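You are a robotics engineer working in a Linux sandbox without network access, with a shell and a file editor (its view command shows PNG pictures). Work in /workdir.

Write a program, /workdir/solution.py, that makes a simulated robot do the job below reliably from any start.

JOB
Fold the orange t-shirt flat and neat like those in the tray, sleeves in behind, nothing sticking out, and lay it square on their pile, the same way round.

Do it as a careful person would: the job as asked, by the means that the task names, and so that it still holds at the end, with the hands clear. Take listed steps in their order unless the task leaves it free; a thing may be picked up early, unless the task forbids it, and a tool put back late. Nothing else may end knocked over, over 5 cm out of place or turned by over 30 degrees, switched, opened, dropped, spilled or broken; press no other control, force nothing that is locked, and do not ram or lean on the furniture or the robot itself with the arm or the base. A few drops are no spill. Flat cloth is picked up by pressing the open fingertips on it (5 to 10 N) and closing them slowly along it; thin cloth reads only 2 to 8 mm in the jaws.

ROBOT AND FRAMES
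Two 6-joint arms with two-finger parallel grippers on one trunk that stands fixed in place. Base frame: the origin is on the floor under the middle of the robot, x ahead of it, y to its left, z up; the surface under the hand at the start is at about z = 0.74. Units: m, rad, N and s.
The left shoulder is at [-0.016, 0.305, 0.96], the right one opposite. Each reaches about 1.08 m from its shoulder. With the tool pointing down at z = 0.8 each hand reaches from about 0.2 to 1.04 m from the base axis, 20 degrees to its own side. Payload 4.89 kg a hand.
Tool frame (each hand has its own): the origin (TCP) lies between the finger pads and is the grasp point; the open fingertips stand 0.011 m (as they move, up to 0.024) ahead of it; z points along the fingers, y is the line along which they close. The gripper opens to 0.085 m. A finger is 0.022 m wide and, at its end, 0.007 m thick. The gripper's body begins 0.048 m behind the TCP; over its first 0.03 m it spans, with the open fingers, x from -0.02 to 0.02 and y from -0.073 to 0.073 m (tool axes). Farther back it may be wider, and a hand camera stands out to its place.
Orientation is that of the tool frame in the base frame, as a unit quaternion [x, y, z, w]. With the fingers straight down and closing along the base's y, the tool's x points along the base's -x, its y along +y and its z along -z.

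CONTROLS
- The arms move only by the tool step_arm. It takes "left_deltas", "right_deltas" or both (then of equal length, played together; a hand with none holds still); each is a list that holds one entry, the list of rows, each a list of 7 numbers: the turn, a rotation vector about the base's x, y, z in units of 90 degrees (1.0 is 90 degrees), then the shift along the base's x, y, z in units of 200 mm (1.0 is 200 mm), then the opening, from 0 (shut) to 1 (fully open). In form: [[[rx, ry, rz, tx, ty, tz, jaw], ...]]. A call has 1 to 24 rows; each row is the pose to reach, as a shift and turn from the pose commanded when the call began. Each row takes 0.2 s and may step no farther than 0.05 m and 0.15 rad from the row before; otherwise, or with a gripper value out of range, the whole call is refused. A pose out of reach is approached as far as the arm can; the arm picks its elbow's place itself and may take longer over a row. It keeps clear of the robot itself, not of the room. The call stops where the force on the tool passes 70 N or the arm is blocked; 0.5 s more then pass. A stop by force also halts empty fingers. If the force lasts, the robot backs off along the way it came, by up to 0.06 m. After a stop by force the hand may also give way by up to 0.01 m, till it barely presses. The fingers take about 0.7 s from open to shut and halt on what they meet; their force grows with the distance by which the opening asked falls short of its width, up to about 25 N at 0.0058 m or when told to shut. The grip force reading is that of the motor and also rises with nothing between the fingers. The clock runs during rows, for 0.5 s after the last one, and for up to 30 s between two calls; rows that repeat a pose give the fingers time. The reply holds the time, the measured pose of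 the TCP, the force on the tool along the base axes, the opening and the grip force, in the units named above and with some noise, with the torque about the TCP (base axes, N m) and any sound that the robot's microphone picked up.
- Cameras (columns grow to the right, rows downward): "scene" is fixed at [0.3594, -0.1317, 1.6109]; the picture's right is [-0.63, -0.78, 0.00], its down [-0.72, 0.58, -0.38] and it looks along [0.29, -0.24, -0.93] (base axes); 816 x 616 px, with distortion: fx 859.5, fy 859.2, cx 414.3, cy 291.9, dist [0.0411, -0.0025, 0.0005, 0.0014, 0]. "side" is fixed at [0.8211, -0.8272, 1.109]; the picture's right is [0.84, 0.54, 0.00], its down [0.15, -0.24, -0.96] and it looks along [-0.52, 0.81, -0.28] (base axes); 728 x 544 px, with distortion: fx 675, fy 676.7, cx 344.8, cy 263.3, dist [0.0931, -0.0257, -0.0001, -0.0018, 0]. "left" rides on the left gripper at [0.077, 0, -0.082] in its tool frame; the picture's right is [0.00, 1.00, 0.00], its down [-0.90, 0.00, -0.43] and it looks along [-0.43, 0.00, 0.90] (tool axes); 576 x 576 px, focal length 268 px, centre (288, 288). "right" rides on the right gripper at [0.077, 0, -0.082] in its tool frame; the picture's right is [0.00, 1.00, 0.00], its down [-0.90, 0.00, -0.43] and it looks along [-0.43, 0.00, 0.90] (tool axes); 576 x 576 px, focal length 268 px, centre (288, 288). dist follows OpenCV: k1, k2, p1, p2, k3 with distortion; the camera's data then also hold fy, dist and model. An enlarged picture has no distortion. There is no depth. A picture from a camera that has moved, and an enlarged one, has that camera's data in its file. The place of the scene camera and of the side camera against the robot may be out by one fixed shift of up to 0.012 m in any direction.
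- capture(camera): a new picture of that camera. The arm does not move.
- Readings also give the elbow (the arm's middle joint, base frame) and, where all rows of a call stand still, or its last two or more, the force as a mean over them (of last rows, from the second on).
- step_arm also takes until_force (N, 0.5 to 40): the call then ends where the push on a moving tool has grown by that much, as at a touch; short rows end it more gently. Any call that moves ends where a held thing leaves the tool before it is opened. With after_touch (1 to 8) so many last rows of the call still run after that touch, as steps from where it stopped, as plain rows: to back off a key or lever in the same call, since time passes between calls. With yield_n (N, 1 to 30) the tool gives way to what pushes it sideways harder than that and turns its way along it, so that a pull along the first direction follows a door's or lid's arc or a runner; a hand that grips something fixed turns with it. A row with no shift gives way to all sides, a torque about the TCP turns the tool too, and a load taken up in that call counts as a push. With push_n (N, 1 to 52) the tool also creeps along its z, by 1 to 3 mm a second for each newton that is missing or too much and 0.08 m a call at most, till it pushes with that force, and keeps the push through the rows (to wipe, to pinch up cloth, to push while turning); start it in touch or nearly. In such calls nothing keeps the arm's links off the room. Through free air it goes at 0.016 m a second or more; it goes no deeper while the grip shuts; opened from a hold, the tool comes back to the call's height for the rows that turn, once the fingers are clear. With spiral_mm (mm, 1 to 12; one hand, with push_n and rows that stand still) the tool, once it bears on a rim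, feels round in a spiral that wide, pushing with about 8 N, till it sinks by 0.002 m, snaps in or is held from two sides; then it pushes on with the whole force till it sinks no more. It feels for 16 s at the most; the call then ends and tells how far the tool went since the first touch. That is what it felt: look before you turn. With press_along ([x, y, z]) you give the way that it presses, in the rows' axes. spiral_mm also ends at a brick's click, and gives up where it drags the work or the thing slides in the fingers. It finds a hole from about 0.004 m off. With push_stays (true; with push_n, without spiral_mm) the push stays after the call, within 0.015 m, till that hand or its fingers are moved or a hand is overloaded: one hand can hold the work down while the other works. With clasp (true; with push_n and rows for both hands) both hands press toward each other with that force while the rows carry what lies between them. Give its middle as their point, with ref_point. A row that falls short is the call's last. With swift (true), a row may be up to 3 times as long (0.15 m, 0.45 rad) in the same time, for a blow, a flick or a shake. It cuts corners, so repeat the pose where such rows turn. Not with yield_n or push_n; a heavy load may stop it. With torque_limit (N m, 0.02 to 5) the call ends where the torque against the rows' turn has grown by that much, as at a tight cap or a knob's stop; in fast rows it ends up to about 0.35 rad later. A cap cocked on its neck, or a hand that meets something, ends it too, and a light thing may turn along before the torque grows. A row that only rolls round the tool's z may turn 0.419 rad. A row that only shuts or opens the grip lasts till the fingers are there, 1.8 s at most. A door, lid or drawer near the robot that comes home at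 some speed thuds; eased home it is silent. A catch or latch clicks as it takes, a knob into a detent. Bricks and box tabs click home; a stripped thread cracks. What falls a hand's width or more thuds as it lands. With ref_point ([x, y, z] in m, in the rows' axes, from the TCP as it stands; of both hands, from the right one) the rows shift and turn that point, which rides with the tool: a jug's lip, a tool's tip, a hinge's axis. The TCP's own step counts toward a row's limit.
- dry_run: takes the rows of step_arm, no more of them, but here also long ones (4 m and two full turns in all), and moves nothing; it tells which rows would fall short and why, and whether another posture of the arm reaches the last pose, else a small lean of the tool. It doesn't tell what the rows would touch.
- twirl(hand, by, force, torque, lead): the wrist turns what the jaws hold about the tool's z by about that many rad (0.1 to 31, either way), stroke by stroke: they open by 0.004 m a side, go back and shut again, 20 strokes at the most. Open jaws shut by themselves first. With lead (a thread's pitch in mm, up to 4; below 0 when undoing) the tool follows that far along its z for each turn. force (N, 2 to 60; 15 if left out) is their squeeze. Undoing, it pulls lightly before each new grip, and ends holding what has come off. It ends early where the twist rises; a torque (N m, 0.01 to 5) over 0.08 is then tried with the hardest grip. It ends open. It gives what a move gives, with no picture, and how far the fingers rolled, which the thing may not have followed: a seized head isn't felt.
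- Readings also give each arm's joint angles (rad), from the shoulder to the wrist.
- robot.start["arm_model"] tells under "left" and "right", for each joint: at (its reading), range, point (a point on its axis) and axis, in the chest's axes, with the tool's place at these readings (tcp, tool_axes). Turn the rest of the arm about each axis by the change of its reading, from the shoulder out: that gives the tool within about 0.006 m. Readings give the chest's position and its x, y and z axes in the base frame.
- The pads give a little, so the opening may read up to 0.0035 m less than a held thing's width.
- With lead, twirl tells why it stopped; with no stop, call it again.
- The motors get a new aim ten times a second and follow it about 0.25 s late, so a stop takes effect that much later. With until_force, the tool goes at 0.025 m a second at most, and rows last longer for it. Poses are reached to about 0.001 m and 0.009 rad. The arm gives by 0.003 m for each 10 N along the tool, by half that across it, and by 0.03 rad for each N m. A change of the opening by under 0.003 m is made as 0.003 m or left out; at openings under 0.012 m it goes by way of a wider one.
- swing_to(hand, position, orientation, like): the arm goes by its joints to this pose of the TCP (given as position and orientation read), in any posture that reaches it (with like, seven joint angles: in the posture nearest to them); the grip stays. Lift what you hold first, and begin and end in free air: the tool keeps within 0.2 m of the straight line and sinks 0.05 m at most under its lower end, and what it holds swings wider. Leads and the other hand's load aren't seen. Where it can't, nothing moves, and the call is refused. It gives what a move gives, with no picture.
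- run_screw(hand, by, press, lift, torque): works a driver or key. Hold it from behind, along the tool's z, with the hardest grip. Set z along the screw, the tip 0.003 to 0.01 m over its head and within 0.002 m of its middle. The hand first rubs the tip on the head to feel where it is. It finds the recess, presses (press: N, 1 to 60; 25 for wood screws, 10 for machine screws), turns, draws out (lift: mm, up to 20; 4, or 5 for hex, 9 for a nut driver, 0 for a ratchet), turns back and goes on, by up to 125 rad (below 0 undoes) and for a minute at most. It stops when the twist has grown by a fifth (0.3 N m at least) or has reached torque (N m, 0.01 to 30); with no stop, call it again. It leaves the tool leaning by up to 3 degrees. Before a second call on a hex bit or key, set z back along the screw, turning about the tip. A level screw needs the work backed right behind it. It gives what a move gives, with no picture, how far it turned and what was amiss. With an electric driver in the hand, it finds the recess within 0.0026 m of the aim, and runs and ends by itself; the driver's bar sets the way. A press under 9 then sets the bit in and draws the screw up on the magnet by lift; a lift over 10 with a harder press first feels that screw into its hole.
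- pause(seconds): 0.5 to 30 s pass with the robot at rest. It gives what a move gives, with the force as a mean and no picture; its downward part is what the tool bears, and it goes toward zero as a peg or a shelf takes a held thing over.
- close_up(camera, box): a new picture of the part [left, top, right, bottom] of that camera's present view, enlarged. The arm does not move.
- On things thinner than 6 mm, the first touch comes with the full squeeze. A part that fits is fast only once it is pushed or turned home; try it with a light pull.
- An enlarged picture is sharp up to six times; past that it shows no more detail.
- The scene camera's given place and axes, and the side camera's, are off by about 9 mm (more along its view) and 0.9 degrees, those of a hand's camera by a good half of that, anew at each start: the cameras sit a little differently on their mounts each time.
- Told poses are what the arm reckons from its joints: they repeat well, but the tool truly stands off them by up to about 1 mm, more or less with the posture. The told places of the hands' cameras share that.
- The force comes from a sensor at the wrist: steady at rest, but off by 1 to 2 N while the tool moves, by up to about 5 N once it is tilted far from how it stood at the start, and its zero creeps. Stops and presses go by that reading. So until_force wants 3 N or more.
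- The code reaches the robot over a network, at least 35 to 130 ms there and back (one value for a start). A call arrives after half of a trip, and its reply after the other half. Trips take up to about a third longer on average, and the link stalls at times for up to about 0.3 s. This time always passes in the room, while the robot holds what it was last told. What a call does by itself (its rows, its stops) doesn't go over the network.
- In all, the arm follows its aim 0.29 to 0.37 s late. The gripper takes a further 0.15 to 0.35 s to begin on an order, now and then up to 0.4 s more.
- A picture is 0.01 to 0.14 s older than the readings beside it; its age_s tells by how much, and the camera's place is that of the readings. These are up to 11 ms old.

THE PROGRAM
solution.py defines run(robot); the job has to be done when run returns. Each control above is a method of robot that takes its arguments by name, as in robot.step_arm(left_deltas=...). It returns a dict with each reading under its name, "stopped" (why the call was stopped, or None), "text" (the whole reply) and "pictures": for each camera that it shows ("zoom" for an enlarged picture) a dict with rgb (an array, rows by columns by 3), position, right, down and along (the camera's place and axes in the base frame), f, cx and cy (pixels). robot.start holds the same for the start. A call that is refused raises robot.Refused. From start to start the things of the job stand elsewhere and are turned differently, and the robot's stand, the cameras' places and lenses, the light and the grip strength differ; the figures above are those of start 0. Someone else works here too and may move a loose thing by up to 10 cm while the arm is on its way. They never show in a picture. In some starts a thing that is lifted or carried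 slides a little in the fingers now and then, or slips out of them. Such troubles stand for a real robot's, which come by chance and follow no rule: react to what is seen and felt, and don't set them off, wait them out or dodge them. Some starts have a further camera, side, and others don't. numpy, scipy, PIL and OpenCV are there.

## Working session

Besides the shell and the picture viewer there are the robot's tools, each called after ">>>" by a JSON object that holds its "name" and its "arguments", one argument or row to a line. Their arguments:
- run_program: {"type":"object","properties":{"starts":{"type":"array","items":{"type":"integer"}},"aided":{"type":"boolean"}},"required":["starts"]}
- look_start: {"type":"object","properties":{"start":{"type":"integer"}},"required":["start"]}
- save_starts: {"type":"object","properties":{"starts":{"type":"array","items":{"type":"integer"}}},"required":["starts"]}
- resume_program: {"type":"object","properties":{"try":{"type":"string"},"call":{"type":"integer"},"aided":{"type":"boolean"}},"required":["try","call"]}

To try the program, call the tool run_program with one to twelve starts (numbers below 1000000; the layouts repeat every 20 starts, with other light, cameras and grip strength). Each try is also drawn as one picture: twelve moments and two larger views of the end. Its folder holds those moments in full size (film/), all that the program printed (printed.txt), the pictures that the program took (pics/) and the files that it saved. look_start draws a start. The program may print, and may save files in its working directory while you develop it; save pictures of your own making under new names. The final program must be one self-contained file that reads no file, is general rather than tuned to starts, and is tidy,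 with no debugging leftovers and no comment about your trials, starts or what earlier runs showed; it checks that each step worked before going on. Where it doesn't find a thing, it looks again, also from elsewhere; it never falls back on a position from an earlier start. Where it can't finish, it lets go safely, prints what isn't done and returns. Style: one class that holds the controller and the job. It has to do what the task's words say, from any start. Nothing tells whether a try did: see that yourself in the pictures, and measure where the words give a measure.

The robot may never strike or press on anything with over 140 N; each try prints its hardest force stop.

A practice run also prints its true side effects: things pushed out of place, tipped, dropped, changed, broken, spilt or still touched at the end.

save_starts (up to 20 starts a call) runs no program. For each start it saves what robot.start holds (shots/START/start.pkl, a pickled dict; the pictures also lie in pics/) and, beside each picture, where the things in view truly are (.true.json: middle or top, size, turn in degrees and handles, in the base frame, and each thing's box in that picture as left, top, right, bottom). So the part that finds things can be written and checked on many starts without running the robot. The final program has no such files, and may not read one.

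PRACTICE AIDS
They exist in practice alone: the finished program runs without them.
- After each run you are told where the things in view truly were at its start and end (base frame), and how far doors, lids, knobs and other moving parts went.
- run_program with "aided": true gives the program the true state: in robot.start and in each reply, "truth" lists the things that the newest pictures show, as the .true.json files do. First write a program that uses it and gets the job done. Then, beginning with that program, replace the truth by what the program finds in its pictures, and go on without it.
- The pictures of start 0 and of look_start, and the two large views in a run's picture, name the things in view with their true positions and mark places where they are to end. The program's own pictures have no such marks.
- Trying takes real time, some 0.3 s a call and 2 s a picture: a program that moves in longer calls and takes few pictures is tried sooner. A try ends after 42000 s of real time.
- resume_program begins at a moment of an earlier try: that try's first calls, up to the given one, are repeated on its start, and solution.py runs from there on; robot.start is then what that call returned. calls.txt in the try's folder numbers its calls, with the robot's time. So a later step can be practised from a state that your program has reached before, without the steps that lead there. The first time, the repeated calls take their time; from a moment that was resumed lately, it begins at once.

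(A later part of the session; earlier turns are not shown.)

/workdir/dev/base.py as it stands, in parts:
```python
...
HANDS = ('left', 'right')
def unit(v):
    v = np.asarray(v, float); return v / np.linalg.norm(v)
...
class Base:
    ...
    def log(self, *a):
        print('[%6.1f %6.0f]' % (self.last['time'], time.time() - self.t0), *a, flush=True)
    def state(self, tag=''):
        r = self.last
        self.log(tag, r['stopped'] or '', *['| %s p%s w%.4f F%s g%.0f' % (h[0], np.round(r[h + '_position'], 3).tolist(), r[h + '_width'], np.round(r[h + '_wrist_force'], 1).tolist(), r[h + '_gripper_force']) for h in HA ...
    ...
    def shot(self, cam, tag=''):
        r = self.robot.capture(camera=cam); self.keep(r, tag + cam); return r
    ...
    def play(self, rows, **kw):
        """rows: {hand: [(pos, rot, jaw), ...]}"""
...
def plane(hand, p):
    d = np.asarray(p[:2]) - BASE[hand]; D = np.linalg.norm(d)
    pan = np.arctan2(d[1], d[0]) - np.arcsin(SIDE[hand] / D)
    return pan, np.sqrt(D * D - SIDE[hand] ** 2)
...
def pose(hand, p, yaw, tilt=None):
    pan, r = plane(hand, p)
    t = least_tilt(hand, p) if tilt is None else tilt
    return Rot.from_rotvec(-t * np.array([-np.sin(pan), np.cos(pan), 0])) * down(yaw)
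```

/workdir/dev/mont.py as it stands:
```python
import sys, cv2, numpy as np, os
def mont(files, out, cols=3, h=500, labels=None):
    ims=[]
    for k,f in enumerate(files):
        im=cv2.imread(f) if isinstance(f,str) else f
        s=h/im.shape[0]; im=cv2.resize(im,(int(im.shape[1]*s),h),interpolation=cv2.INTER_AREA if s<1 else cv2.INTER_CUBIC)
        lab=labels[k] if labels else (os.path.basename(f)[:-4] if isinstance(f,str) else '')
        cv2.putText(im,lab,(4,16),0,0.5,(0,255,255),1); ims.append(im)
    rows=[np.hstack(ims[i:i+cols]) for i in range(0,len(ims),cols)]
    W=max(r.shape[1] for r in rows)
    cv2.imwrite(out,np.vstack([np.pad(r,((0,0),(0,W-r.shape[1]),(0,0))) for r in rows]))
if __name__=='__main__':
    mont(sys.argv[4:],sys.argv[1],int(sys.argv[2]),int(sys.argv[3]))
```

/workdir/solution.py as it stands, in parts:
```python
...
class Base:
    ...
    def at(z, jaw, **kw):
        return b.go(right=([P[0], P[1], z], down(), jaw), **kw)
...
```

View /workdir/view/a.png

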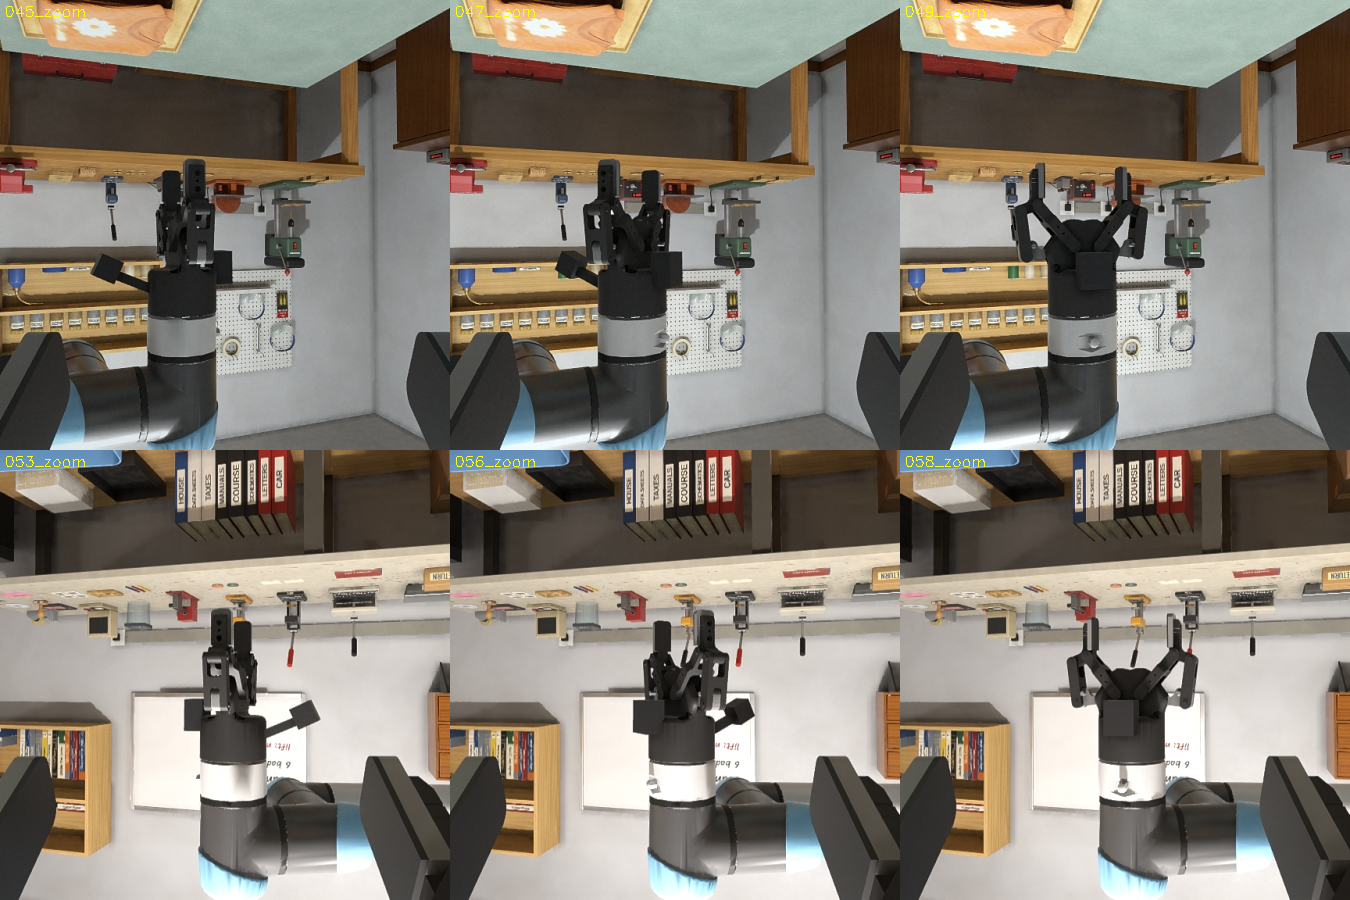

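```bash
cd /workdir
cat > dev/base2.py <<'EOF'

EXT_W = [0.0, 0.025, 0.0426, 0.0593, 0.072, 0.0851]; EXT = [0.0241, 0.0242, 0.0226, 0.0193, 0.0157, 0.011]
def ext(jaw): return float(np.interp(jaw * 0.085, EXT_W, EXT))
def wrap(a, period=2 * np.pi): return (a + period / 2) % period - period / 2
TZ = 0.74
class B2(Base):
    """waypoints are (x, y, z of the shut fingertips, yaw, jaw)"""
    def __init__(self, robot):
        super().__init__(robot)
        self.at = {h: np.array([*self.pos[h][:2], self.pos[h][2] - 0.024, 0.0, self.jaw[h]]) for h in HANDS}
        self.start = int(os.getcwd().split('start')[-1].split('_')[0]) if 'start' in os.getcwd() else -1
    def row(self, h, w):
        tcp = w[:3] + [0, 0, 0.024]
        for _ in range(3):
            R = pose(h, tcp, w[3]); tcp = w[:3] - 0.024 * R.as_matrix()[:, 2]
        return tcp, R, float(np.clip(w[4], 0, 1))
    def mv(self, speed=0.24, hold=0, **kw):
        way = {h: np.atleast_2d(np.array(kw.pop(h), float)) for h in HANDS if h in kw}
        step = speed * 0.2; swift = step > 0.049
        turn = 0.14 if not swift else min(0.43, 0.14 * step / 0.048)
        rows = {h: [] for h in way}; ws = {h: [] for h in way}
        cur = {h: self.at[h].copy() for h in way}
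        for k in range(len(next(iter(way.values())))):
            tg = {h: np.where(np.isnan(way[h][k]), cur[h], way[h][k]) for h in way}
            s = np.linspace(0, 1, 13); cost = np.zeros(12)
            for h in way:
                rr = [self.row(h, cur[h] + t * (tg[h] - cur[h])) for t in s]
                cost = np.maximum(cost, [max(np.linalg.norm(a[0] - c[0]) / step, (a[1] * c[1].inv()).magnitude() / turn * 1.08) for a, c in zip(rr, rr[1:])])
            cum = np.r_[0, np.cumsum(cost + 1e-9)]; n = max(1, int(np.ceil(cum[-1] - 1e-6)))
            for t in np.interp(np.arange(1, n + 1) / n * cum[-1], cum, s):
                for h in way:
                    w = cur[h] + t * (tg[h] - cur[h]); ws[h].append(w); rows[h].append(self.row(h, w))
            cur = tg
        for h in way: rows[h] += [rows[h][-1]] * hold
        if swift: kw['swift'] = True
        for h in way:   # bridge any gap between the commanded pose and the first row
            pass
        r = self.play(rows, **kw)
        for h in way:
            self.at[h] = cur[h]
            if r['stopped'] or 'push_n' in kw:
                self.at[h][:3] = self.pos[h] + 0.024 * self.rot[h].as_matrix()[:, 2]
        if r['stopped']: self.log('STOP', r['stopped'])
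        return r
    def pinch(self, spots, jaw=0.6, mode=0, push=7):
        """spots: {hand: (x, y, yaw)}"""
        lift = ext(jaw) - 0.024
        self.mv(**{h: [[x, y, TZ + 0.08, a, jaw]] for h, (x, y, a) in spots.items()}, speed=0.5)
        self.mv(**{h: [[x, y, TZ + 0.02, a, jaw], [x, y, TZ + lift + 0.004, a, jaw]] for h, (x, y, a) in spots.items()}); self.state('near')
        js = [jaw, jaw, jaw / 2, 0] if mode == 0 else [jaw, jaw, jaw] + list(np.linspace(jaw, 0, 7)[1:])
        for _ in range(2):
            r = self.play({h: [(self.pos[h] + [0.0006 * (i % 2) * (mode > 0), 0, 0], self.rot[h], j) for i, j in enumerate(js)] for h in spots}, push_n=push)
            self.state('pinch')
            if not r['stopped']: break
            js = [0.0, 0.0]
        for h in spots:
            self.at[h][:3] = self.pos[h] + 0.024 * self.rot[h].as_matrix()[:, 2]; self.at[h][4] = 0
    def tee(self, r):
        for t in r.get('truth', []):
            if t['name'] == 'orange t-shirt':
                self.log('   tee', t['own_corners'], 'neck', t['neck'], 'open', t['lies_open'], 'top', t['top_z'], {k: v for k, v in t.items() if k not in ('own_corners', 'neck', 'lies_open', 'top_z', 'name', 'corners')}); return t
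    def look(self, cam, tag=''):
        r = self.shot(cam, tag); return r['pictures'][cam], self.tee(r)

def project(pic, P):
    d = np.asarray(P, float) - pic['position']
    z = d @ pic['along']; z = np.where(z > 1e-3, z, np.nan)
    return np.stack([pic['f'] * (d @ pic['right']) / z + pic['cx'], pic['f'] * (d @ pic['down']) / z + pic['cy']], -1)
RES = 0.003
GX, GY = np.meshgrid(np.arange(1.2, 0.1, -RES), np.arange(0.3, -1.2, -RES), indexing='ij')
def cloth_points(pic, near, z=0.745, ymin=-9):
    uv = np.nan_to_num(project(pic, np.stack([GX, GY, np.full_like(GX, z)], -1)), nan=-9).astype(np.float32) - 0.5
    hsv = cv2.cvtColor(cv2.remap(pic['rgb'], uv[..., 0], uv[..., 1], cv2.INTER_LINEAR), cv2.COLOR_RGB2HSV)
    m = ((hsv[..., 0] < 17) & (hsv[..., 1] > 120) & (hsv[..., 2] > 40) & (GY > ymin)).astype(np.uint8)
    m = cv2.morphologyEx(m, cv2.MORPH_OPEN, np.ones((2, 2), np.uint8))
    n, lab, st, _ = cv2.connectedComponentsWithStats(m)
    best = max(range(1, n), key=lambda i: np.sum((lab == i) & (np.hypot(GX - near[0], GY - near[1]) < 0.2)))
    return np.column_stack([GX[lab == best], GY[lab == best]])
def tip_of(P, score, inset=0.022):
    t = P[np.argmax(score)]
    d = unit(t - P[np.linalg.norm(P - t, axis=1) < 0.045].mean(0))
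    return t - inset * d, np.arctan2(d[1], d[0])
def near_yaw(h, p, a):
    pan = plane(h, p)[0]
    return pan + wrap(a - pan, np.pi)
EOF
cat > dev/e2.py <<'EOF'
def run(robot):
    b = B2(robot); n = np.nan
    c = np.array(b.tee(robot.start)['centre']); N = np.round((c[:2] - [0.045, 0.005]) / 0.05) * 0.05 + [0.045, 0.005]
    var = b.start % 2; mode = (b.start // 2) % 2
    b.log('N', N, 'var', var, 'mode', mode)
    b.mv(right=[0.6, -0.55, 1.2, 0, 1], left=[0.45, 0.2, 1.2, 0, 1], speed=0.6)
    for yaw in (0, 1.5, -1.5):
        b.mv(right=[n, n, n, yaw, 1], left=[n, n, n, yaw - 0.5, 1], speed=0.6, hold=1); b.shot('right', 'cal'); b.shot('left', 'cal')
    b.mv(right=[N[0], N[1], 1.1, 0, 1], left=[n, n, n, -0.5, 1], speed=0.6, hold=1)
    pic, _ = b.look('right')
    P = cloth_points(pic, N, 0.77)
    if var == 0:
        b.mv(right=[[c[0], c[1], 0.9, 0, 1], [c[0], c[1], 0.825, 0, 1], [n, n, 0.824, n, 0]], hold=3); b.state('top grip')
    else:
        P = cloth_points(pic, N, 0.75)
        t, a = tip_of(P, np.linalg.norm(P - P.mean(0), axis=1))
        b.pinch({'right': (*t, near_yaw('right', t, a))}, mode=mode)
    H = 0.42 if var == 0 else 0.62
    b.mv(right=[[n, n, TZ + 0.1, n, 0], [N[0] - 0.03, N[1] + 0.25, TZ + H, 0, 0]], speed=0.5, hold=2); b.state('hang'); b.look('scene')
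    end = np.array([N[0] - 0.03, N[1] + 0.25]) + (H - 0.05) * np.array([0.4, -0.92])
    b.mv(right=[[*end, TZ + 0.05, 0, 0], [*(end + [0.01, -0.02]), TZ + 0.05, 0, 0.7], [*(end + [0.02, -0.04]), TZ + 0.1, 0, 1]]); b.state('laid')
    b.mv(right=[N[0], N[1] + 0.05, 1.15, 0, 1], speed=0.6, hold=1)
    pic, _ = b.look('right'); b.look('scene')
    P = cloth_points(pic, N + [0, 0.1])
    t, a = tip_of(P, np.linalg.norm(P - end, axis=1))
    b.mv(right=[*(t + [0.05, 0]), 0.92, 0, 1], speed=0.6, hold=1)
    pic, _ = b.look('right'); P = cloth_points(pic, t); P = P[np.linalg.norm(P - t, axis=1) < 0.09]
    t, a = tip_of(P, np.linalg.norm(P - end, axis=1))
    b.pinch({'right': (*t, near_yaw('right', t, a))}, mode=mode)
    b.look('right')
    top = np.array([N[0] - 0.05, N[1] + 0.3]); d = np.array([0.3, -0.954])
    b.mv(right=[[n, n, TZ + 0.1, n, 0], [*top, TZ + 0.7, 0, 0]], speed=0.5, hold=2); b.state('hang'); b.look('scene'); b.look('side')
    end = top + 0.52 * d
    b.mv(right=[[*end, TZ + 0.15, 0, 0]], left=[[*(top + [0, 0.1]), 1.05, -0.8, 1]]); b.state('laid')
    pic, _ = b.look('left'); b.look('scene')
    P = cloth_points(pic, top + 0.15 * d)
    t, a = tip_of(P, np.linalg.norm(P - end, axis=1))
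    b.pinch({'left': (*t, near_yaw('left', t, a))}, mode=mode)
    b.look('left')
    mid = np.array([N[0] + 0.1, N[1] + 0.07]); e = np.array([-0.2, 0.98]); f = np.array([0.98, 0.2])
    def both(m, half, z, jaw=0): return dict(left=[*(m + e * half), z, n, jaw], right=[*(m - e * half), z, n, jaw])
    b.mv(**both(mid, 0.24, TZ + 0.5), speed=0.45, hold=2); b.state('up'); b.look('scene')
    b.mv(**both(mid, 0.34, TZ + 0.5), until_force=4); b.state('stretch'); b.look('scene'); b.look('side')
    half = np.linalg.norm(b.at['left'][:2] - b.at['right'][:2]) / 2; b.log('span', 2 * half)
    b.mv(**both(mid + 0.06 * f, half, TZ + 0.38)); b.state()
    b.mv(**both(mid - 0.24 * f, half, TZ + 0.03)); b.state('laid')
    b.mv(left=[[n, n, TZ + 0.031, n, 0.7], [n, n, TZ + 0.04, n, 0.7], [n, n, TZ + 0.15, n, 1]], right=[[n, n, TZ + 0.031, n, 0.7], [n, n, TZ + 0.04, n, 0.7], [n, n, TZ + 0.15, n, 1]]); b.state('released')
    b.mv(left=[0.45, 0.25, 1.1, -0.5, 1], right=[N[0], N[1] + 0.05, 1.2, 0, 1], speed=0.6, hold=1); b.state()
    b.look('right'); b.look('scene')
    for _ in range(3):
        b.last = robot.pause(seconds=1.0); b.state('pause')
EOF
cat dev/base.py dev/base2.py dev/e2.py > solution.py
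cat > dev/fake.py <<'EOF'
"""Kinematic stand-in that checks row limits; pictures are replayed from a saved start."""
import pickle, numpy as np, sys, importlib.util, os
from scipy.spatial.transform import Rotation as Rot
class Fake:
    class Refused(Exception): pass
    def __init__(self, k):
        import json
        self.start = pickle.load(open(f'/workdir/shots/{k}/start.pkl', 'rb')); self.s = dict(self.start)
        self.start['truth'] = self.s['truth'] = json.load(open(f'/workdir/shots/{k}/pics/000_scene.true.json'))['things']
    def step_arm(self, left_deltas=None, right_deltas=None, swift=False, **kw):
        k = 3 if swift else 1
        for h, d in (('left', left_deltas), ('right', right_deltas)):
            if d is None: continue
            rows = np.array(d[0]); assert 1 <= len(rows) <= 24
            p = np.vstack([[0, 0, 0], rows[:, 3:6] * 0.2]); R = Rot.from_rotvec(np.vstack([[0, 0, 0], rows[:, :3] * np.pi / 2]))
            assert np.linalg.norm(np.diff(p, axis=0), axis=1).max() <= 0.05 * k, ('step', h, np.linalg.norm(np.diff(p, axis=0), axis=1))
            assert (R[1:] * R[:-1].inv()).magnitude().max() <= 0.15 * k, ('turn', h, (R[1:] * R[:-1].inv()).magnitude())
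            self.s[h + '_position'] = list(np.array(self.s[h + '_position']) + p[-1]); self.s[h + '_orientation'] = list((R[-1] * Rot.from_quat(self.s[h + '_orientation'])).as_quat())
            self.s[h + '_width'] = max(rows[-1, 6] * 0.085, 0.003); n = len(rows)
        self.s['time'] += 0.2 * n + 0.8
        return dict(self.s)
    def capture(self, camera): return dict(self.s)
    def close_up(self, camera, box): return dict(self.s, pictures={'zoom': self.s['pictures'][camera]})
    def pause(self, seconds): return dict(self.s)
if __name__ == '__main__':
    k = int(sys.argv[1]); os.makedirs(f'/tmp/f_start{k}', exist_ok=True); os.chdir(f'/tmp/f_start{k}')
    spec = importlib.util.spec_from_file_location('s', '/workdir/solution.py'); m = importlib.util.module_from_spec(spec); spec.loader.exec_module(m)
    m.run(Fake(k))
EOF
python3 dev/fake.py 14 | grep -v tee | cut -c1-150; python3 dev/fake.py 11 | tail -1
```

```text
[   0.0      0] N [ 0.545 -0.295] var 0 mode 1
[  12.8      0] top grip  | l p[0.45, 0.2, 1.224] w0.0850 F[0.0, 0.0, 0.0] g0 | r p[0.561, -0.28, 0.848] w0.0030 F[0.0, 0.0, 0.0] g0
[  15.0      0] hang  | l p[0.45, 0.2, 1.224] w0.0850 F[0.0, 0.0, 0.0] g0 | r p[0.515, -0.045, 1.184] w0.0030 F[0.0, 0.0, 0.0] g0
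[  18.6      0] laid  | l p[0.45, 0.2, 1.224] w0.0850 F[0.0, 0.0, 0.0] g0 | r p[0.683, -0.425, 0.864] w0.0850 F[0.0, 0.0, 0.0] g0
[  25.2      0] near  | l p[0.45, 0.2, 1.224] w0.0850 F[0.0, 0.0, 0.0] g0 | r p[0.566, -0.153, 0.765] w0.0510 F[0.0, 0.0, 0.0] g0
[  27.8      0] pinch  | l p[0.45, 0.2, 1.224] w0.0850 F[0.0, 0.0, 0.0] g0 | r p[0.566, -0.153, 0.765] w0.0030 F[0.0, 0.0, 0.0] g0
[  30.6      0] hang  | l p[0.45, 0.2, 1.224] w0.0850 F[0.0, 0.0, 0.0] g0 | r p[0.487, -0.0, 1.462] w0.0030 F[0.0, 0.0, 0.0] g0
[  34.8      0] laid  | l p[0.495, 0.105, 1.074] w0.0850 F[0.0, 0.0, 0.0] g0 | r p[0.651, -0.491, 0.914] w0.0030 F[0.0, 0.0, 0.0] g0
[  37.8      0] near  | l p[0.528, -0.198, 0.765] w0.0510 F[0.0, 0.0, 0.0] g0 | r p[0.651, -0.491, 0.914] w0.0030 F[0.0, 0.0, 0.0] g0
[  40.4      0] pinch  | l p[0.528, -0.198, 0.765] w0.0030 F[0.0, 0.0, 0.0] g0 | r p[0.651, -0.491, 0.914] w0.0030 F[0.0, 0.0, 0.0] g0
[  43.0      0] up  | l p[0.597, 0.01, 1.264] w0.0030 F[0.0, 0.0, 0.0] g0 | r p[0.693, -0.46, 1.264] w0.0030 F[0.0, 0.0, 0.0] g0
[  44.4      0] stretch  | l p[0.577, 0.108, 1.264] w0.0030 F[0.0, 0.0, 0.0] g0 | r p[0.713, -0.558, 1.264] w0.0030 F[0.0, 0.0, 0.0] g0
[  44.4      0] span 0.6801359864027193
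[  45.8      0]   | l p[0.636, 0.12, 1.144] w0.0030 F[0.0, 0.0, 0.0] g0 | r p[0.772, -0.546, 1.144] w0.0030 F[0.0, 0.0, 0.0] g0
[  48.6      0] laid  | l p[0.342, 0.06, 0.794] w0.0030 F[0.0, 0.0, 0.0] g0 | r p[0.478, -0.606, 0.794] w0.0030 F[0.0, 0.0, 0.0] g0
[  50.4      0] released  | l p[0.342, 0.06, 0.914] w0.0850 F[0.0, 0.0, 0.0] g0 | r p[0.478, -0.606, 0.914] w0.0850 F[0.0, 0.0, 0.0] g0
[  52.4      0]   | l p[0.45, 0.25, 1.124] w0.0850 F[0.0, 0.0, 0.0] g0 | r p[0.545, -0.245, 1.224] w0.0850 F[0.0, 0.0, 0.0] g0
[  52.4      0] pause  | l p[0.45, 0.25, 1.124] w0.0850 F[0.0, 0.0, 0.0] g0 | r p[0.545, -0.245, 1.224] w0.0850 F[0.0, 0.0, 0.0] g0
[  52.4      0] pause  | l p[0.45, 0.25, 1.124] w0.0850 F[0.0, 0.0, 0.0] g0 | r p[0.545, -0.245, 1.224] w0.0850 F[0.0, 0.0, 0.0] g0
[  52.4      0] pause  | l p[0.45, 0.25, 1.124] w0.0850 F[0.0, 0.0, 0.0] g0 | r p[0.545, -0.245, 1.224] w0.0850 F[0.0, 0.0, 0.0] g0
[  56.4      0] pause  | l p[0.45, 0.25, 1.124] w0.0850 F[0.0, 0.0, 0.0] g0 | r p[0.545, -0.295, 1.224] w0.0850 F[0.0, 0.0, 0.0] g0
```

>>> {"name": "run_program", "arguments": {
  "starts": [14,11,12,9],
  "aided": true
}}

```text
start 14: the program ran to its end; ended at 71 s after 49 calls; force stops 0; side effects: none; picture: runs/005_start14/film.png
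truly, at the start (base frame, m): orange t-shirt middle [0.561, -0.28, 0.775], its own corners (two of the hem, then the upper outer ends) [[0.642, -0.285, 0.742], [0.566, -0.303, 0.741], [0.544, -0.182, 0.741], [0.622, -0.353, 0.743]], the middle of its top edge [0.47, -0.227, 0.741], 17% lying open; folded club shirt middle [0.521, -0.673, 0.776], turned -82.0 degrees; folded club shirt middle [0.524, -0.676, 0.755], turned -85.0 degrees; shirt tray middle [0.521, -0.68, 0.747], turned -84.0 degrees; wash tub middle [0.864, 0.048, 0.782], turned -82.0 degrees
truly, at the end (base frame, m): orange t-shirt middle [0.417, -0.258, 0.753], its own corners (two of the hem, then the upper outer ends) [[0.566, -0.242, 0.742], [0.392, -0.087, 0.756], [0.463, -0.063, 0.745], [0.462, -0.532, 0.747]], the middle of its top edge [0.462, -0.346, 0.742], 34% lying open
0.6, 3.5, -0.4] g29
[  56.2   1029]    tee [[0.619, -0.206, 1.002], [0.622, -0.028, 1.188], [0.596, -0.018, 1.054], [0.706, -0.458, 1.247]] neck [0.58, -0.281, 1.115] open 0.19 top 1.258 {'centre': [0.618, -0.194, 1.178]}
[  57.9   1059] STOP stopped in row 1 (left hand): the force on the tool changed by as much as was asked; the commanded pose now lies on the row's line, as far along as the tool got
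[  57.9   1059] stretch stopped in row 1 (left hand): the force on the tool changed by as much as was asked; the commanded pose now lies on the row's line, as far along as the tool got | l p[0.594, 0.021, 1.26] w0.0084 F[0.7, -5.2, -0.3] g9 | r p[0.693, -0.469, 1.262] w0.0041 F[-0.8, 5.4, -0.6] g30
[  57.9   1063]    tee [[0.627, -0.206, 1.016], [0.62, -0.016, 1.187], [0.583, -0.024, 1.059], [0.708, -0.469, 1.248]] neck [0.594, -0.293, 1.117] open 0.17 top 1.259 {'centre': [0.619, -0.195, 1.184]}
[  57.9   1068]    tee [[0.623, -0.206, 1.015], [0.619, -0.016, 1.187], [0.583, -0.024, 1.059], [0.708, -0.469, 1.248]] neck [0.591, -0.294, 1.116] open 0.17 top 1.259 {'centre': [0.618, -0.194, 1.184]}
[  57.9   1068] span 0.49963615411791223
[  59.4   1100]   | l p[0.653, 0.032, 1.145] w0.0084 F[0.9, -5.4, 0.5] g9 | r p[0.753, -0.457, 1.144] w0.0041 F[-1.1, 5.7, -0.4] g30
[  62.1   1173] laid  | l p[0.361, -0.028, 0.795] w0.0084 F[1.1, -5.6, 0.3] g9 | r p[0.461, -0.518, 0.793] w0.0041 F[-1.0, 6.1, 0.3] g30
[  63.8   1208] released  | l p[0.36, -0.026, 0.915] w0.0853 F[-0.4, 0.4, -0.2] g0 | r p[0.46, -0.52, 0.913] w0.0853 F[0.6, -0.1, -0.8] g0
[  65.6   1215]   | l p[0.45, 0.252, 1.125] w0.0853 F[0.0, 0.2, 0.3] g0 | r p[0.546, -0.248, 1.222] w0.0853 F[0.3, 0.0, -0.4] g0
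[  65.6   1216]    tee [[0.566, -0.242, 0.742], [0.392, -0.087, 0.756], [0.463, -0.063, 0.745], [0.462, -0.532, 0.747]] neck [0.462, -0.346, 0.742] open 0.34 top 0.784 {'centre': [0.417, -0.258, 0.753]}
[  65.6   1217]    tee [[0.566, -0.242, 0.742], [0.392, -0.087, 0.756], [0.463, -0.063, 0.745], [0.462, -0.532, 0.747]] neck [0.462, -0.346, 0.742] open 0.34 top 0.784 {'centre': [0.417, -0.258, 0.753]}
[  67.5   1218] pause  | l p[0.45, 0.252, 1.125] w0.0853 F[-0.1, 0.5, 0.0] g0 | r p[0.546, -0.248, 1.222] w0.0853 F[0.0, -0.1, -0.3] g0
[  69.0   1219] pause  | l p[0.45, 0.252, 1.125] w0.0853 F[-0.1, 0.3, 0.3] g0 | r p[0.546, -0.247, 1.222] w0.0853 F[0.2, 0.0, -0.2] g0
[  70.6   1220] pause  | l p[0.45, 0.252, 1.125] w0.0853 F[-0.1, 0.3, 0.1] g0 | r p[0.546, -0.248, 1.222] w0.0853 F[0.2, 0.1, -0.2] g0

start 11: the program ran to its end; ended at 75 s after 51 calls; force stops 0; side effects: none; picture: runs/005_start11/film.png
truly, at the start (base frame, m): orange t-shirt middle [0.561, -0.33, 0.775], its own corners (two of the hem, then the upper outer ends) [[0.642, -0.335, 0.742], [0.566, -0.353, 0.741], [0.544, -0.232, 0.741], [0.622, -0.403, 0.743]], the middle of its top edge [0.47, -0.277, 0.741], 17% lying open; folded club shirt middle [0.559, -0.775, 0.776], turned -80.0 degrees; folded club shirt middle [0.562, -0.776, 0.755], turned -83.0 degrees; shirt tray middle [0.559, -0.782, 0.747], turned -82.0 degrees; wash tub middle [0.846, 0.012, 0.782], turned -92.0 degrees
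truly, at the end (base frame, m): orange t-shirt middle [0.449, -0.291, 0.749], its own corners (two of the hem, then the upper outer ends) [[0.44, -0.582, 0.753], [0.627, -0.429, 0.742], [0.525, -0.106, 0.741], [0.538, -0.296, 0.745]], the middle of its top edge [0.341, -0.106, 0.742], 48% lying open
9.6   1171]    tee [[0.668, -0.507, 1.242], [0.689, -0.434, 1.021], [0.581, -0.101, 1.04], [0.608, -0.27, 1.035]] neck [0.587, -0.058, 1.207] open 0.16 top 1.262 {'centre': [0.645, -0.262, 1.165]}
[  61.5   1214] STOP stopped in row 1 (right hand): the force on the tool changed by as much as was asked; the commanded pose now lies on the row's line, as far along as the tool got
[  61.5   1214] stretch stopped in row 1 (right hand): the force on the tool changed by as much as was asked; the commanded pose now lies on the row's line, as far along as the tool got | l p[0.592, -0.021, 1.258] w0.0044 F[1.3, -5.6, -0.8] g19 | r p[0.695, -0.525, 1.264] w0.0070 F[-1.9, 5.0, -0.9] g13
[  61.5   1216]    tee [[0.672, -0.524, 1.245], [0.712, -0.409, 1.031], [0.585, -0.086, 1.037], [0.631, -0.275, 1.056]] neck [0.591, -0.047, 1.215] open 0.15 top 1.261 {'centre': [0.648, -0.255, 1.175]}
[  61.5   1218]    tee [[0.672, -0.524, 1.245], [0.712, -0.41, 1.031], [0.586, -0.085, 1.037], [0.63, -0.276, 1.057]] neck [0.591, -0.047, 1.215] open 0.15 top 1.261 {'centre': [0.648, -0.255, 1.175]}
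[  61.5   1218] span 0.5143255674256598
[  62.9   1245]   | l p[0.652, -0.011, 1.145] w0.0044 F[1.8, -5.2, -0.2] g20 | r p[0.756, -0.515, 1.144] w0.0070 F[-2.3, 5.4, -0.1] g13
[  65.6   1293] laid  | l p[0.358, -0.071, 0.796] w0.0044 F[1.2, -5.3, -0.6] g20 | r p[0.463, -0.575, 0.793] w0.0070 F[-1.9, 4.9, 0.2] g13
[  68.2   1322] released  | l p[0.358, -0.07, 0.914] w0.0851 F[-0.6, -0.7, -0.5] g0 | r p[0.463, -0.578, 0.911] w0.0851 F[0.1, -0.1, -0.2] g0
[  70.1   1324]   | l p[0.45, 0.251, 1.125] w0.0851 F[-0.6, -0.2, -0.4] g0 | r p[0.546, -0.298, 1.221] w0.0851 F[-0.4, -0.1, -0.6] g0
[  70.1   1325]    tee [[0.44, -0.582, 0.753], [0.627, -0.429, 0.742], [0.525, -0.106, 0.741], [0.538, -0.296, 0.745]] neck [0.341, -0.106, 0.742] open 0.48 top 0.775 {'centre': [0.449, -0.291, 0.749]}
[  70.1   1326]    tee [[0.44, -0.582, 0.753], [0.627, -0.429, 0.742], [0.525, -0.106, 0.741], [0.538, -0.296, 0.745]] neck [0.341, -0.106, 0.742] open 0.48 top 0.775 {'centre': [0.449, -0.291, 0.749]}
[  71.7   1327] pause  | l p[0.45, 0.251, 1.125] w0.0851 F[-0.7, -0.4, -0.5] g0 | r p[0.546, -0.298, 1.221] w0.0851 F[-0.5, -0.5, -0.5] g0
[  73.2   1328] pause  | l p[0.45, 0.251, 1.125] w0.0851 F[-0.8, -0.2, -0.2] g0 | r p[0.546, -0.298, 1.221] w0.0851 F[-0.4, -0.4, -0.7] g0
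[  74.8   1329] pause  | l p[0.45, 0.251, 1.125] w0.0851 F[-0.8, -0.5, -0.1] g0 | r p[0.546, -0.298, 1.221] w0.0851 F[-0.6, -0.3, -0.4] g0

start 12: the program crashed; ended at 45 s after 33 calls; force stops 0; side effects: club tee is still touched; picture: runs/005_start12/film.png
truly, at the start (base frame, m): orange t-shirt middle [0.561, -0.33, 0.775], its own corners (two of the hem, then the upper outer ends) [[0.642, -0.335, 0.742], [0.566, -0.353, 0.741], [0.544, -0.232, 0.741], [0.622, -0.403, 0.743]], the middle of its top edge [0.47, -0.277, 0.741], 17% lying open; folded club shirt middle [0.532, -0.772, 0.776], turned -103.0 degrees; folded club shirt middle [0.528, -0.783, 0.755], turned -106.0 degrees; shirt tray middle [0.529, -0.778, 0.747], turned -104.0 degrees
truly, at the end (base frame, m): orange t-shirt middle [0.635, -0.43, 0.781], its own corners (two of the hem, then the upper outer ends) [[0.567, -0.226, 0.742], [0.66, -0.391, 0.741], [0.638, -0.542, 0.885], [0.549, -0.342, 0.759]], the middle of its top edge [0.654, -0.548, 0.845], 24% lying open; folded club shirt middle [0.532, -0.772, 0.776], turned -103.0 degrees; folded club shirt middle [0.528, -0.783, 0.755], turned -106.0 degrees; shirt tray middle [0.529, -0.778, 0.747], turned -104.0 degrees
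| r p[0.508, -0.286, 0.767] w0.0073 F[-1.2, -0.2, 7.5] g3
[  33.4    539]    tee [[0.659, -0.238, 0.753], [0.62, -0.31, 0.765], [0.497, -0.277, 0.741], [0.648, -0.208, 0.743]] neck [0.496, -0.305, 0.742] open 0.27 top 0.804 {'centre': [0.619, -0.348, 0.758]}
[  36.4    612] hang  | l p[0.45, 0.2, 1.224] w0.0851 F[0.0, 0.6, 0.4] g0 | r p[0.487, -0.048, 1.46] w0.0067 F[0.1, 1.2, -1.1] g2
[  36.4    614]    tee [[0.521, -0.072, 0.928], [0.574, -0.059, 1.102], [0.482, -0.046, 1.431], [0.468, -0.053, 1.114]] neck [0.5, -0.057, 1.399] open 0.09 top 1.461 {'centre': [0.525, -0.055, 1.231]}
[  36.4    617]    tee [[0.527, -0.066, 0.927], [0.579, -0.058, 1.102], [0.482, -0.046, 1.431], [0.472, -0.048, 1.113]] neck [0.5, -0.056, 1.399] open 0.08 top 1.461 {'centre': [0.527, -0.053, 1.231]}
[  41.4    733] laid  | l p[0.495, 0.055, 1.074] w0.0851 F[-0.2, 0.4, 0.4] g0 | r p[0.651, -0.54, 0.911] w0.0067 F[0.4, 0.2, -0.5] g2
[  41.4    735]    tee [[0.567, -0.226, 0.742], [0.66, -0.391, 0.741], [0.637, -0.543, 0.885], [0.549, -0.342, 0.759]] neck [0.654, -0.549, 0.845] open 0.24 top 0.909 {'centre': [0.635, -0.431, 0.781]}
[  41.4    738]    tee [[0.567, -0.226, 0.742], [0.66, -0.391, 0.741], [0.637, -0.543, 0.885], [0.549, -0.342, 0.759]] neck [0.654, -0.549, 0.845] open 0.24 top 0.909 {'centre': [0.635, -0.431, 0.781]}
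Traceback (most recent call last):
  File "solution.py", line 210, in run
    b.pinch({'left': (*t, near_yaw('left', t, a))}, mode=mode)
    ~~~~~~~^^^^^^^^^^^^^^^^^^^^^^^^^^^^^^^^^^^^^^^^^^^^^^^^^^^
  File "solution.py", line 136, in pinch
    self.mv(**{h: [[x, y, TZ + 0.02, a, jaw], [x, y, TZ + lift + 0.004, a, jaw]] for h, (x, y, a) in spots.items()}); self.state('near')
    ~~~~~~~^^^^^^^^^^^^^^^^^^^^^^^^^^^^^^^^^^^^^^^^^^^^^^^^^^^^^^^^^^^^^^^^^^^^^^^^^^^^^^^^^^^^^^^^^^^^^^^^^^^^^^^^^
  File "solution.py", line 125, in mv
    r = self.play(rows, **kw)
  File "solution.py", line 43, in play
    self.last = self.robot.step_arm(**args, **kw)
                ~~~~~~~~~~~~~~~~~~~^^^^^^^^^^^^^^
Refused: row 1 steps farther than a row can; nothing moved

start 9: the program ran to its end; ended at 81 s after 51 calls; force stops 0; side effects: none; picture: runs/005_start9/film.png
truly, at the start (base frame, m): orange t-shirt middle [0.579, -0.36, 0.775], its own corners (two of the hem, then the upper outer ends) [[0.498, -0.356, 0.742], [0.574, -0.337, 0.741], [0.595, -0.458, 0.741], [0.518, -0.287, 0.743]], the middle of its top edge [0.67, -0.413, 0.741], 17% lying open; folded club shirt middle [0.529, -0.78, 0.776], turned -83.0 degrees; folded club shirt middle [0.531, -0.784, 0.755], turned -86.0 degrees
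truly, at the end (base frame, m): orange t-shirt middle [0.545, -0.284, 0.747], its own corners (two of the hem, then the upper outer ends) [[0.689, -0.134, 0.742], [0.772, -0.444, 0.742], [0.496, -0.535, 0.742], [0.471, -0.031, 0.746]], the middle of its top edge [0.406, -0.282, 0.742], 69% lying open
, -0.7] g6
[  65.3   1415]    tee [[0.702, -0.306, 0.989], [0.727, -0.514, 1.23], [0.716, -0.513, 1.247], [0.641, -0.019, 1.244]] neck [0.669, -0.29, 1.187] open 0.19 top 1.263 {'centre': [0.707, -0.311, 1.196]}
[  67.0   1438] STOP stopped in row 1 (right hand): the force on the tool changed by as much as was asked; the commanded pose now lies on the row's line, as far along as the tool got
[  67.0   1438] stretch stopped in row 1 (right hand): the force on the tool changed by as much as was asked; the commanded pose now lies on the row's line, as far along as the tool got | l p[0.641, -0.026, 1.26] w0.0051 F[0.9, -5.0, -0.9] g10 | r p[0.743, -0.516, 1.265] w0.0081 F[-1.6, 5.8, -0.1] g7
[  67.0   1441]    tee [[0.632, -0.153, 0.915], [0.783, -0.425, 0.917], [0.718, -0.522, 1.248], [0.638, -0.006, 1.244]] neck [0.665, -0.292, 1.201] open 0.18 top 1.264 {'centre': [0.708, -0.282, 1.145]}
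[  67.0   1444]    tee [[0.702, -0.121, 0.915], [0.788, -0.422, 0.917], [0.718, -0.522, 1.248], [0.639, -0.007, 1.244]] neck [0.662, -0.293, 1.207] open 0.19 top 1.264 {'centre': [0.707, -0.281, 1.145]}
[  67.0   1444] span 0.4987245424248772
[  68.7   1463]   | l p[0.705, -0.019, 1.143] w0.0051 F[1.3, -5.5, -0.3] g11 | r p[0.804, -0.507, 1.143] w0.0081 F[-1.4, 6.7, -1.0] g7
[  71.4   1499] laid  | l p[0.412, -0.079, 0.795] w0.0051 F[2.0, -5.9, -0.1] g10 | r p[0.511, -0.568, 0.792] w0.0081 F[-1.5, 6.1, 0.8] g7
[  74.2   1525] released  | l p[0.41, -0.078, 0.913] w0.0853 F[0.3, -0.2, -0.3] g0 | r p[0.51, -0.571, 0.91] w0.0853 F[-0.2, 0.8, -0.2] g0
[  75.9   1527]   | l p[0.45, 0.251, 1.123] w0.0853 F[-0.6, -0.2, -0.2] g0 | r p[0.595, -0.298, 1.22] w0.0853 F[-0.6, 0.6, -0.6] g0
[  75.9   1527]    tee [[0.689, -0.134, 0.742], [0.772, -0.444, 0.742], [0.496, -0.535, 0.742], [0.471, -0.031, 0.746]] neck [0.406, -0.282, 0.742] open 0.69 top 0.778 {'centre': [0.545, -0.284, 0.747]}
[  75.9   1528]    tee [[0.689, -0.134, 0.742], [0.772, -0.444, 0.742], [0.496, -0.535, 0.742], [0.471, -0.031, 0.746]] neck [0.406, -0.282, 0.742] open 0.69 top 0.778 {'centre': [0.545, -0.284, 0.747]}
[  77.8   1529] pause  | l p[0.45, 0.251, 1.123] w0.0853 F[-0.1, -0.2, -0.2] g0 | r p[0.595, -0.299, 1.22] w0.0853 F[-0.2, 0.6, 0.2] g0
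[  79.4   1530] pause  | l p[0.45, 0.251, 1.123] w0.0853 F[-0.4, -0.3, -0.2] g0 | r p[0.595, -0.299, 1.22] w0.0853 F[-0.3, 0.5, -0.1] g0
[  81.0   1531] pause  | l p[0.45, 0.251, 1.123] w0.0853 F[0.2, -0.3, 0.0] g0 | r p[0.595, -0.299, 1.22] w0.0853 F[-0.1, 0.3, 0.2] g0
```

```bash
cd /workdir; for s in 14 11 12 9; do ls -l --time-style=full-iso runs/005_start$s/solution.py runs/005_start$s/001_calright.pkl runs/005_start$s/printed.txt runs/005_start$s/film.png | cut -c35-; done; cat > dev/show.py <<'EOF'
import sys, glob, os
sys.path.insert(0,'/workdir/dev')
from mont import mont
d=sys.argv[1]; lo=int(sys.argv[2]) if len(sys.argv)>2 else 1; hi=int(sys.argv[3]) if len(sys.argv)>3 else 9999
fs=[f for f in sorted(glob.glob(d+'/pics/*.png')) if lo<=int(os.path.basename(f).split('_')[0])<=hi]
mont(fs,sys.argv[6] if len(sys.argv)>6 else '/workdir/view/a.png',int(sys.argv[4]) if len(sys.argv)>4 else 5,int(sys.argv[5]) if len(sys.argv)>5 else 340)
EOF
python3 dev/show.py runs/005_start9 12; python3 dev/show.py runs/005_start14 12 999 5 340 view/b.png; grep -v 'tee' runs/005_start9/printed.txt | cut -c1-170; grep -h "tee" runs/005_start9/printed.txt | cut -c1-170
```

```text
027-01-01 05:48:09.772618630 +0000 runs/005_start14/001_calright.pkl
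970-01-01 00:00:00.000000000 +0000 runs/005_start14/film.png
027-01-01 06:08:26.016302670 +0000 runs/005_start14/printed.txt
027-01-01 05:48:05.205494465 +0000 runs/005_start14/solution.py
027-01-01 05:48:08.219897596 +0000 runs/005_start11/001_calright.pkl
970-01-01 00:00:00.000000000 +0000 runs/005_start11/film.png
027-01-01 06:10:14.280307846 +0000 runs/005_start11/printed.txt
027-01-01 05:48:04.561818156 +0000 runs/005_start11/solution.py
027-01-01 05:48:08.563404078 +0000 runs/005_start12/001_calright.pkl
970-01-01 00:00:00.000000000 +0000 runs/005_start12/film.png
027-01-01 06:01:33.428282946 +0000 runs/005_start12/printed.txt
027-01-01 05:48:04.897927456 +0000 runs/005_start12/solution.py
027-01-01 05:48:10.305200934 +0000 runs/005_start9/001_calright.pkl
970-01-01 00:00:00.000000000 +0000 runs/005_start9/film.png
027-01-01 06:13:37.521217770 +0000 runs/005_start9/printed.txt
027-01-01 05:48:05.486366123 +0000 runs/005_start9/solution.py
[   0.0      0] N [ 0.595 -0.345] var 1 mode 0
[  14.9     36] near  | l p[0.45, 0.2, 1.224] w0.0853 F[0.0, -0.3, 0.1] g0 | r p[0.491, -0.307, 0.766] w0.0513 F[-1.4, 0.6, 7.2] g1
[  19.0    212] pinch  | l p[0.45, 0.2, 1.224] w0.0853 F[0.2, 0.0, -0.2] g0 | r p[0.491, -0.308, 0.77] w0.0073 F[1.2, 0.4, 7.0] g36
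[  21.5    367] hang  | l p[0.45, 0.2, 1.224] w0.0853 F[0.2, -0.3, -0.1] g0 | r p[0.561, -0.096, 1.381] w0.0067 F[-0.2, -0.2, -0.5] g35
[  27.2    698] laid  | l p[0.45, 0.2, 1.224] w0.0853 F[0.4, 0.2, 0.0] g0 | r p[0.812, -0.658, 0.862] w0.0853 F[-0.2, 0.2, 0.1] g0
[  34.8    723] near  | l p[0.45, 0.2, 1.225] w0.0853 F[0.3, -0.6, -0.1] g0 | r p[0.659, -0.406, 0.764] w0.0513 F[-0.4, 1.0, 5.8] g1
[  41.7    928] pinch  | l p[0.45, 0.2, 1.224] w0.0853 F[0.2, -0.6, -0.2] g0 | r p[0.659, -0.405, 0.768] w0.0084 F[1.3, 0.8, 7.4] g8
[  44.8   1004] hang  | l p[0.45, 0.2, 1.224] w0.0853 F[-0.2, 0.0, 0.1] g0 | r p[0.535, -0.049, 1.459] w0.0076 F[-0.5, 0.8, -0.1] g5
[  49.8   1118] laid  | l p[0.545, 0.056, 1.074] w0.0853 F[0.0, -0.5, 0.4] g0 | r p[0.7, -0.54, 0.912] w0.0076 F[-0.4, 0.5, 0.3] g5
[  54.7   1234] near  | l p[0.708, -0.25, 0.765] w0.0508 F[0.2, 0.3, 0.0] g0 | r p[0.7, -0.54, 0.912] w0.0076 F[0.3, 0.2, 0.0] g5
[  62.6   1368] pinch  | l p[0.709, -0.251, 0.766] w0.0051 F[-1.8, 1.1, 6.8] g11 | r p[0.7, -0.54, 0.912] w0.0076 F[0.2, 0.5, 0.2] g5
[  65.3   1412] up  | l p[0.643, -0.038, 1.26] w0.0051 F[1.1, -3.2, -0.6] g11 | r p[0.741, -0.507, 1.264] w0.0081 F[-0.6, 4.1, -0.7] g6
[  67.0   1438] STOP stopped in row 1 (right hand): the force on the tool changed by as much as was asked; the commanded pose now lies on the row's line, as far along as 
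[  67.0   1438] stretch stopped in row 1 (right hand): the force on the tool changed by as much as was asked; the commanded pose now lies on the row's line, as far along 
[  67.0   1444] span 0.4987245424248772
[  68.7   1463]   | l p[0.705, -0.019, 1.143] w0.0051 F[1.3, -5.5, -0.3] g11 | r p[0.804, -0.507, 1.143] w0.0081 F[-1.4, 6.7, -1.0] g7
[  71.4   1499] laid  | l p[0.412, -0.079, 0.795] w0.0051 F[2.0, -5.9, -0.1] g10 | r p[0.511, -0.568, 0.792] w0.0081 F[-1.5, 6.1, 0.8] g7
[  74.2   1525] released  | l p[0.41, -0.078, 0.913] w0.0853 F[0.3, -0.2, -0.3] g0 | r p[0.51, -0.571, 0.91] w0.0853 F[-0.2, 0.8, -0.2] g0
[  75.9   1527]   | l p[0.45, 0.251, 1.123] w0.0853 F[-0.6, -0.2, -0.2] g0 | r p[0.595, -0.298, 1.22] w0.0853 F[-0.6, 0.6, -0.6] g0
[  77.8   1529] pause  | l p[0.45, 0.251, 1.123] w0.0853 F[-0.1, -0.2, -0.2] g0 | r p[0.595, -0.299, 1.22] w0.0853 F[-0.2, 0.6, 0.2] g0
[  79.4   1530] pause  | l p[0.45, 0.251, 1.123] w0.0853 F[-0.4, -0.3, -0.2] g0 | r p[0.595, -0.299, 1.22] w0.0853 F[-0.3, 0.5, -0.1] g0
[  81.0   1531] pause  | l p[0.45, 0.251, 1.123] w0.0853 F[0.2, -0.3, 0.0] g0 | r p[0.595, -0.299, 1.22] w0.0853 F[-0.1, 0.3, 0.2] g0
[   0.0      0]    tee [[0.498, -0.356, 0.742], [0.574, -0.337, 0.741], [0.595, -0.458, 0.741], [0.518, -0.287, 0.743]] neck [0.67, -0.413, 0.741] open 0.17 top 0.868 {'c
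[  11.8     14]    tee [[0.498, -0.356, 0.742], [0.574, -0.337, 0.741], [0.595, -0.458, 0.741], [0.518, -0.287, 0.743]] neck [0.67, -0.413, 0.741] open 0.17 top 0.868 {'c
[  21.5    377]    tee [[0.575, -0.049, 1.144], [0.511, -0.13, 1.0], [0.581, -0.123, 0.989], [0.574, -0.091, 1.336]] neck [0.646, -0.046, 1.164] open 0.12 top 1.389 {'cen
[  29.9    701]    tee [[0.782, -0.447, 0.778], [0.632, -0.401, 0.742], [0.656, -0.38, 0.752], [0.813, -0.632, 0.77]] neck [0.824, -0.453, 0.741] open 0.32 top 0.798 {'ce
[  29.9    703]    tee [[0.782, -0.447, 0.778], [0.632, -0.401, 0.742], [0.656, -0.38, 0.752], [0.813, -0.632, 0.77]] neck [0.824, -0.453, 0.741] open 0.32 top 0.798 {'ce
[  31.7    704]    tee [[0.782, -0.447, 0.778], [0.632, -0.401, 0.742], [0.656, -0.38, 0.752], [0.813, -0.632, 0.77]] neck [0.824, -0.453, 0.741] open 0.32 top 0.798 {'ce
[  41.7    933]    tee [[0.778, -0.445, 0.777], [0.65, -0.394, 0.741], [0.644, -0.383, 0.751], [0.812, -0.631, 0.77]] neck [0.824, -0.453, 0.742] open 0.31 top 0.797 {'ce
[  44.8   1007]    tee [[0.583, -0.154, 1.153], [0.535, -0.048, 1.422], [0.518, -0.051, 1.434], [0.648, -0.06, 0.993]] neck [0.521, -0.012, 1.234] open 0.1 top 1.458 {'ce
[  44.8   1011]    tee [[0.568, -0.154, 1.152], [0.535, -0.048, 1.423], [0.518, -0.051, 1.435], [0.644, -0.06, 0.992]] neck [0.52, -0.01, 1.235] open 0.1 top 1.458 {'cent
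[  49.8   1120]    tee [[0.678, -0.452, 0.751], [0.689, -0.545, 0.877], [0.675, -0.546, 0.896], [0.711, -0.233, 0.75]] neck [0.64, -0.43, 0.765] open 0.27 top 0.911 {'cen
[  49.8   1123]    tee [[0.678, -0.452, 0.751], [0.689, -0.545, 0.877], [0.675, -0.546, 0.896], [0.711, -0.233, 0.75]] neck [0.64, -0.43, 0.766] open 0.27 top 0.911 {'cen
[  62.6   1371]    tee [[0.678, -0.452, 0.751], [0.689, -0.545, 0.877], [0.675, -0.545, 0.896], [0.706, -0.232, 0.751]] neck [0.64, -0.431, 0.765] open 0.25 top 0.912 {'c
[  65.3   1415]    tee [[0.702, -0.306, 0.989], [0.727, -0.514, 1.23], [0.716, -0.513, 1.247], [0.641, -0.019, 1.244]] neck [0.669, -0.29, 1.187] open 0.19 top 1.263 {'ce
[  67.0   1441]    tee [[0.632, -0.153, 0.915], [0.783, -0.425, 0.917], [0.718, -0.522, 1.248], [0.638, -0.006, 1.244]] neck [0.665, -0.292, 1.201] open 0.18 top 1.264 {'
[  67.0   1444]    tee [[0.702, -0.121, 0.915], [0.788, -0.422, 0.917], [0.718, -0.522, 1.248], [0.639, -0.007, 1.244]] neck [0.662, -0.293, 1.207] open 0.19 top 1.264 {'
[  75.9   1527]    tee [[0.689, -0.134, 0.742], [0.772, -0.444, 0.742], [0.496, -0.535, 0.742], [0.471, -0.031, 0.746]] neck [0.406, -0.282, 0.742] open 0.69 top 0.778 {'
[  75.9   1528]    tee [[0.689, -0.134, 0.742], [0.772, -0.444, 0.742], [0.496, -0.535, 0.742], [0.471, -0.031, 0.746]] neck [0.406, -0.282, 0.742] open 0.69 top 0.778 {'
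```

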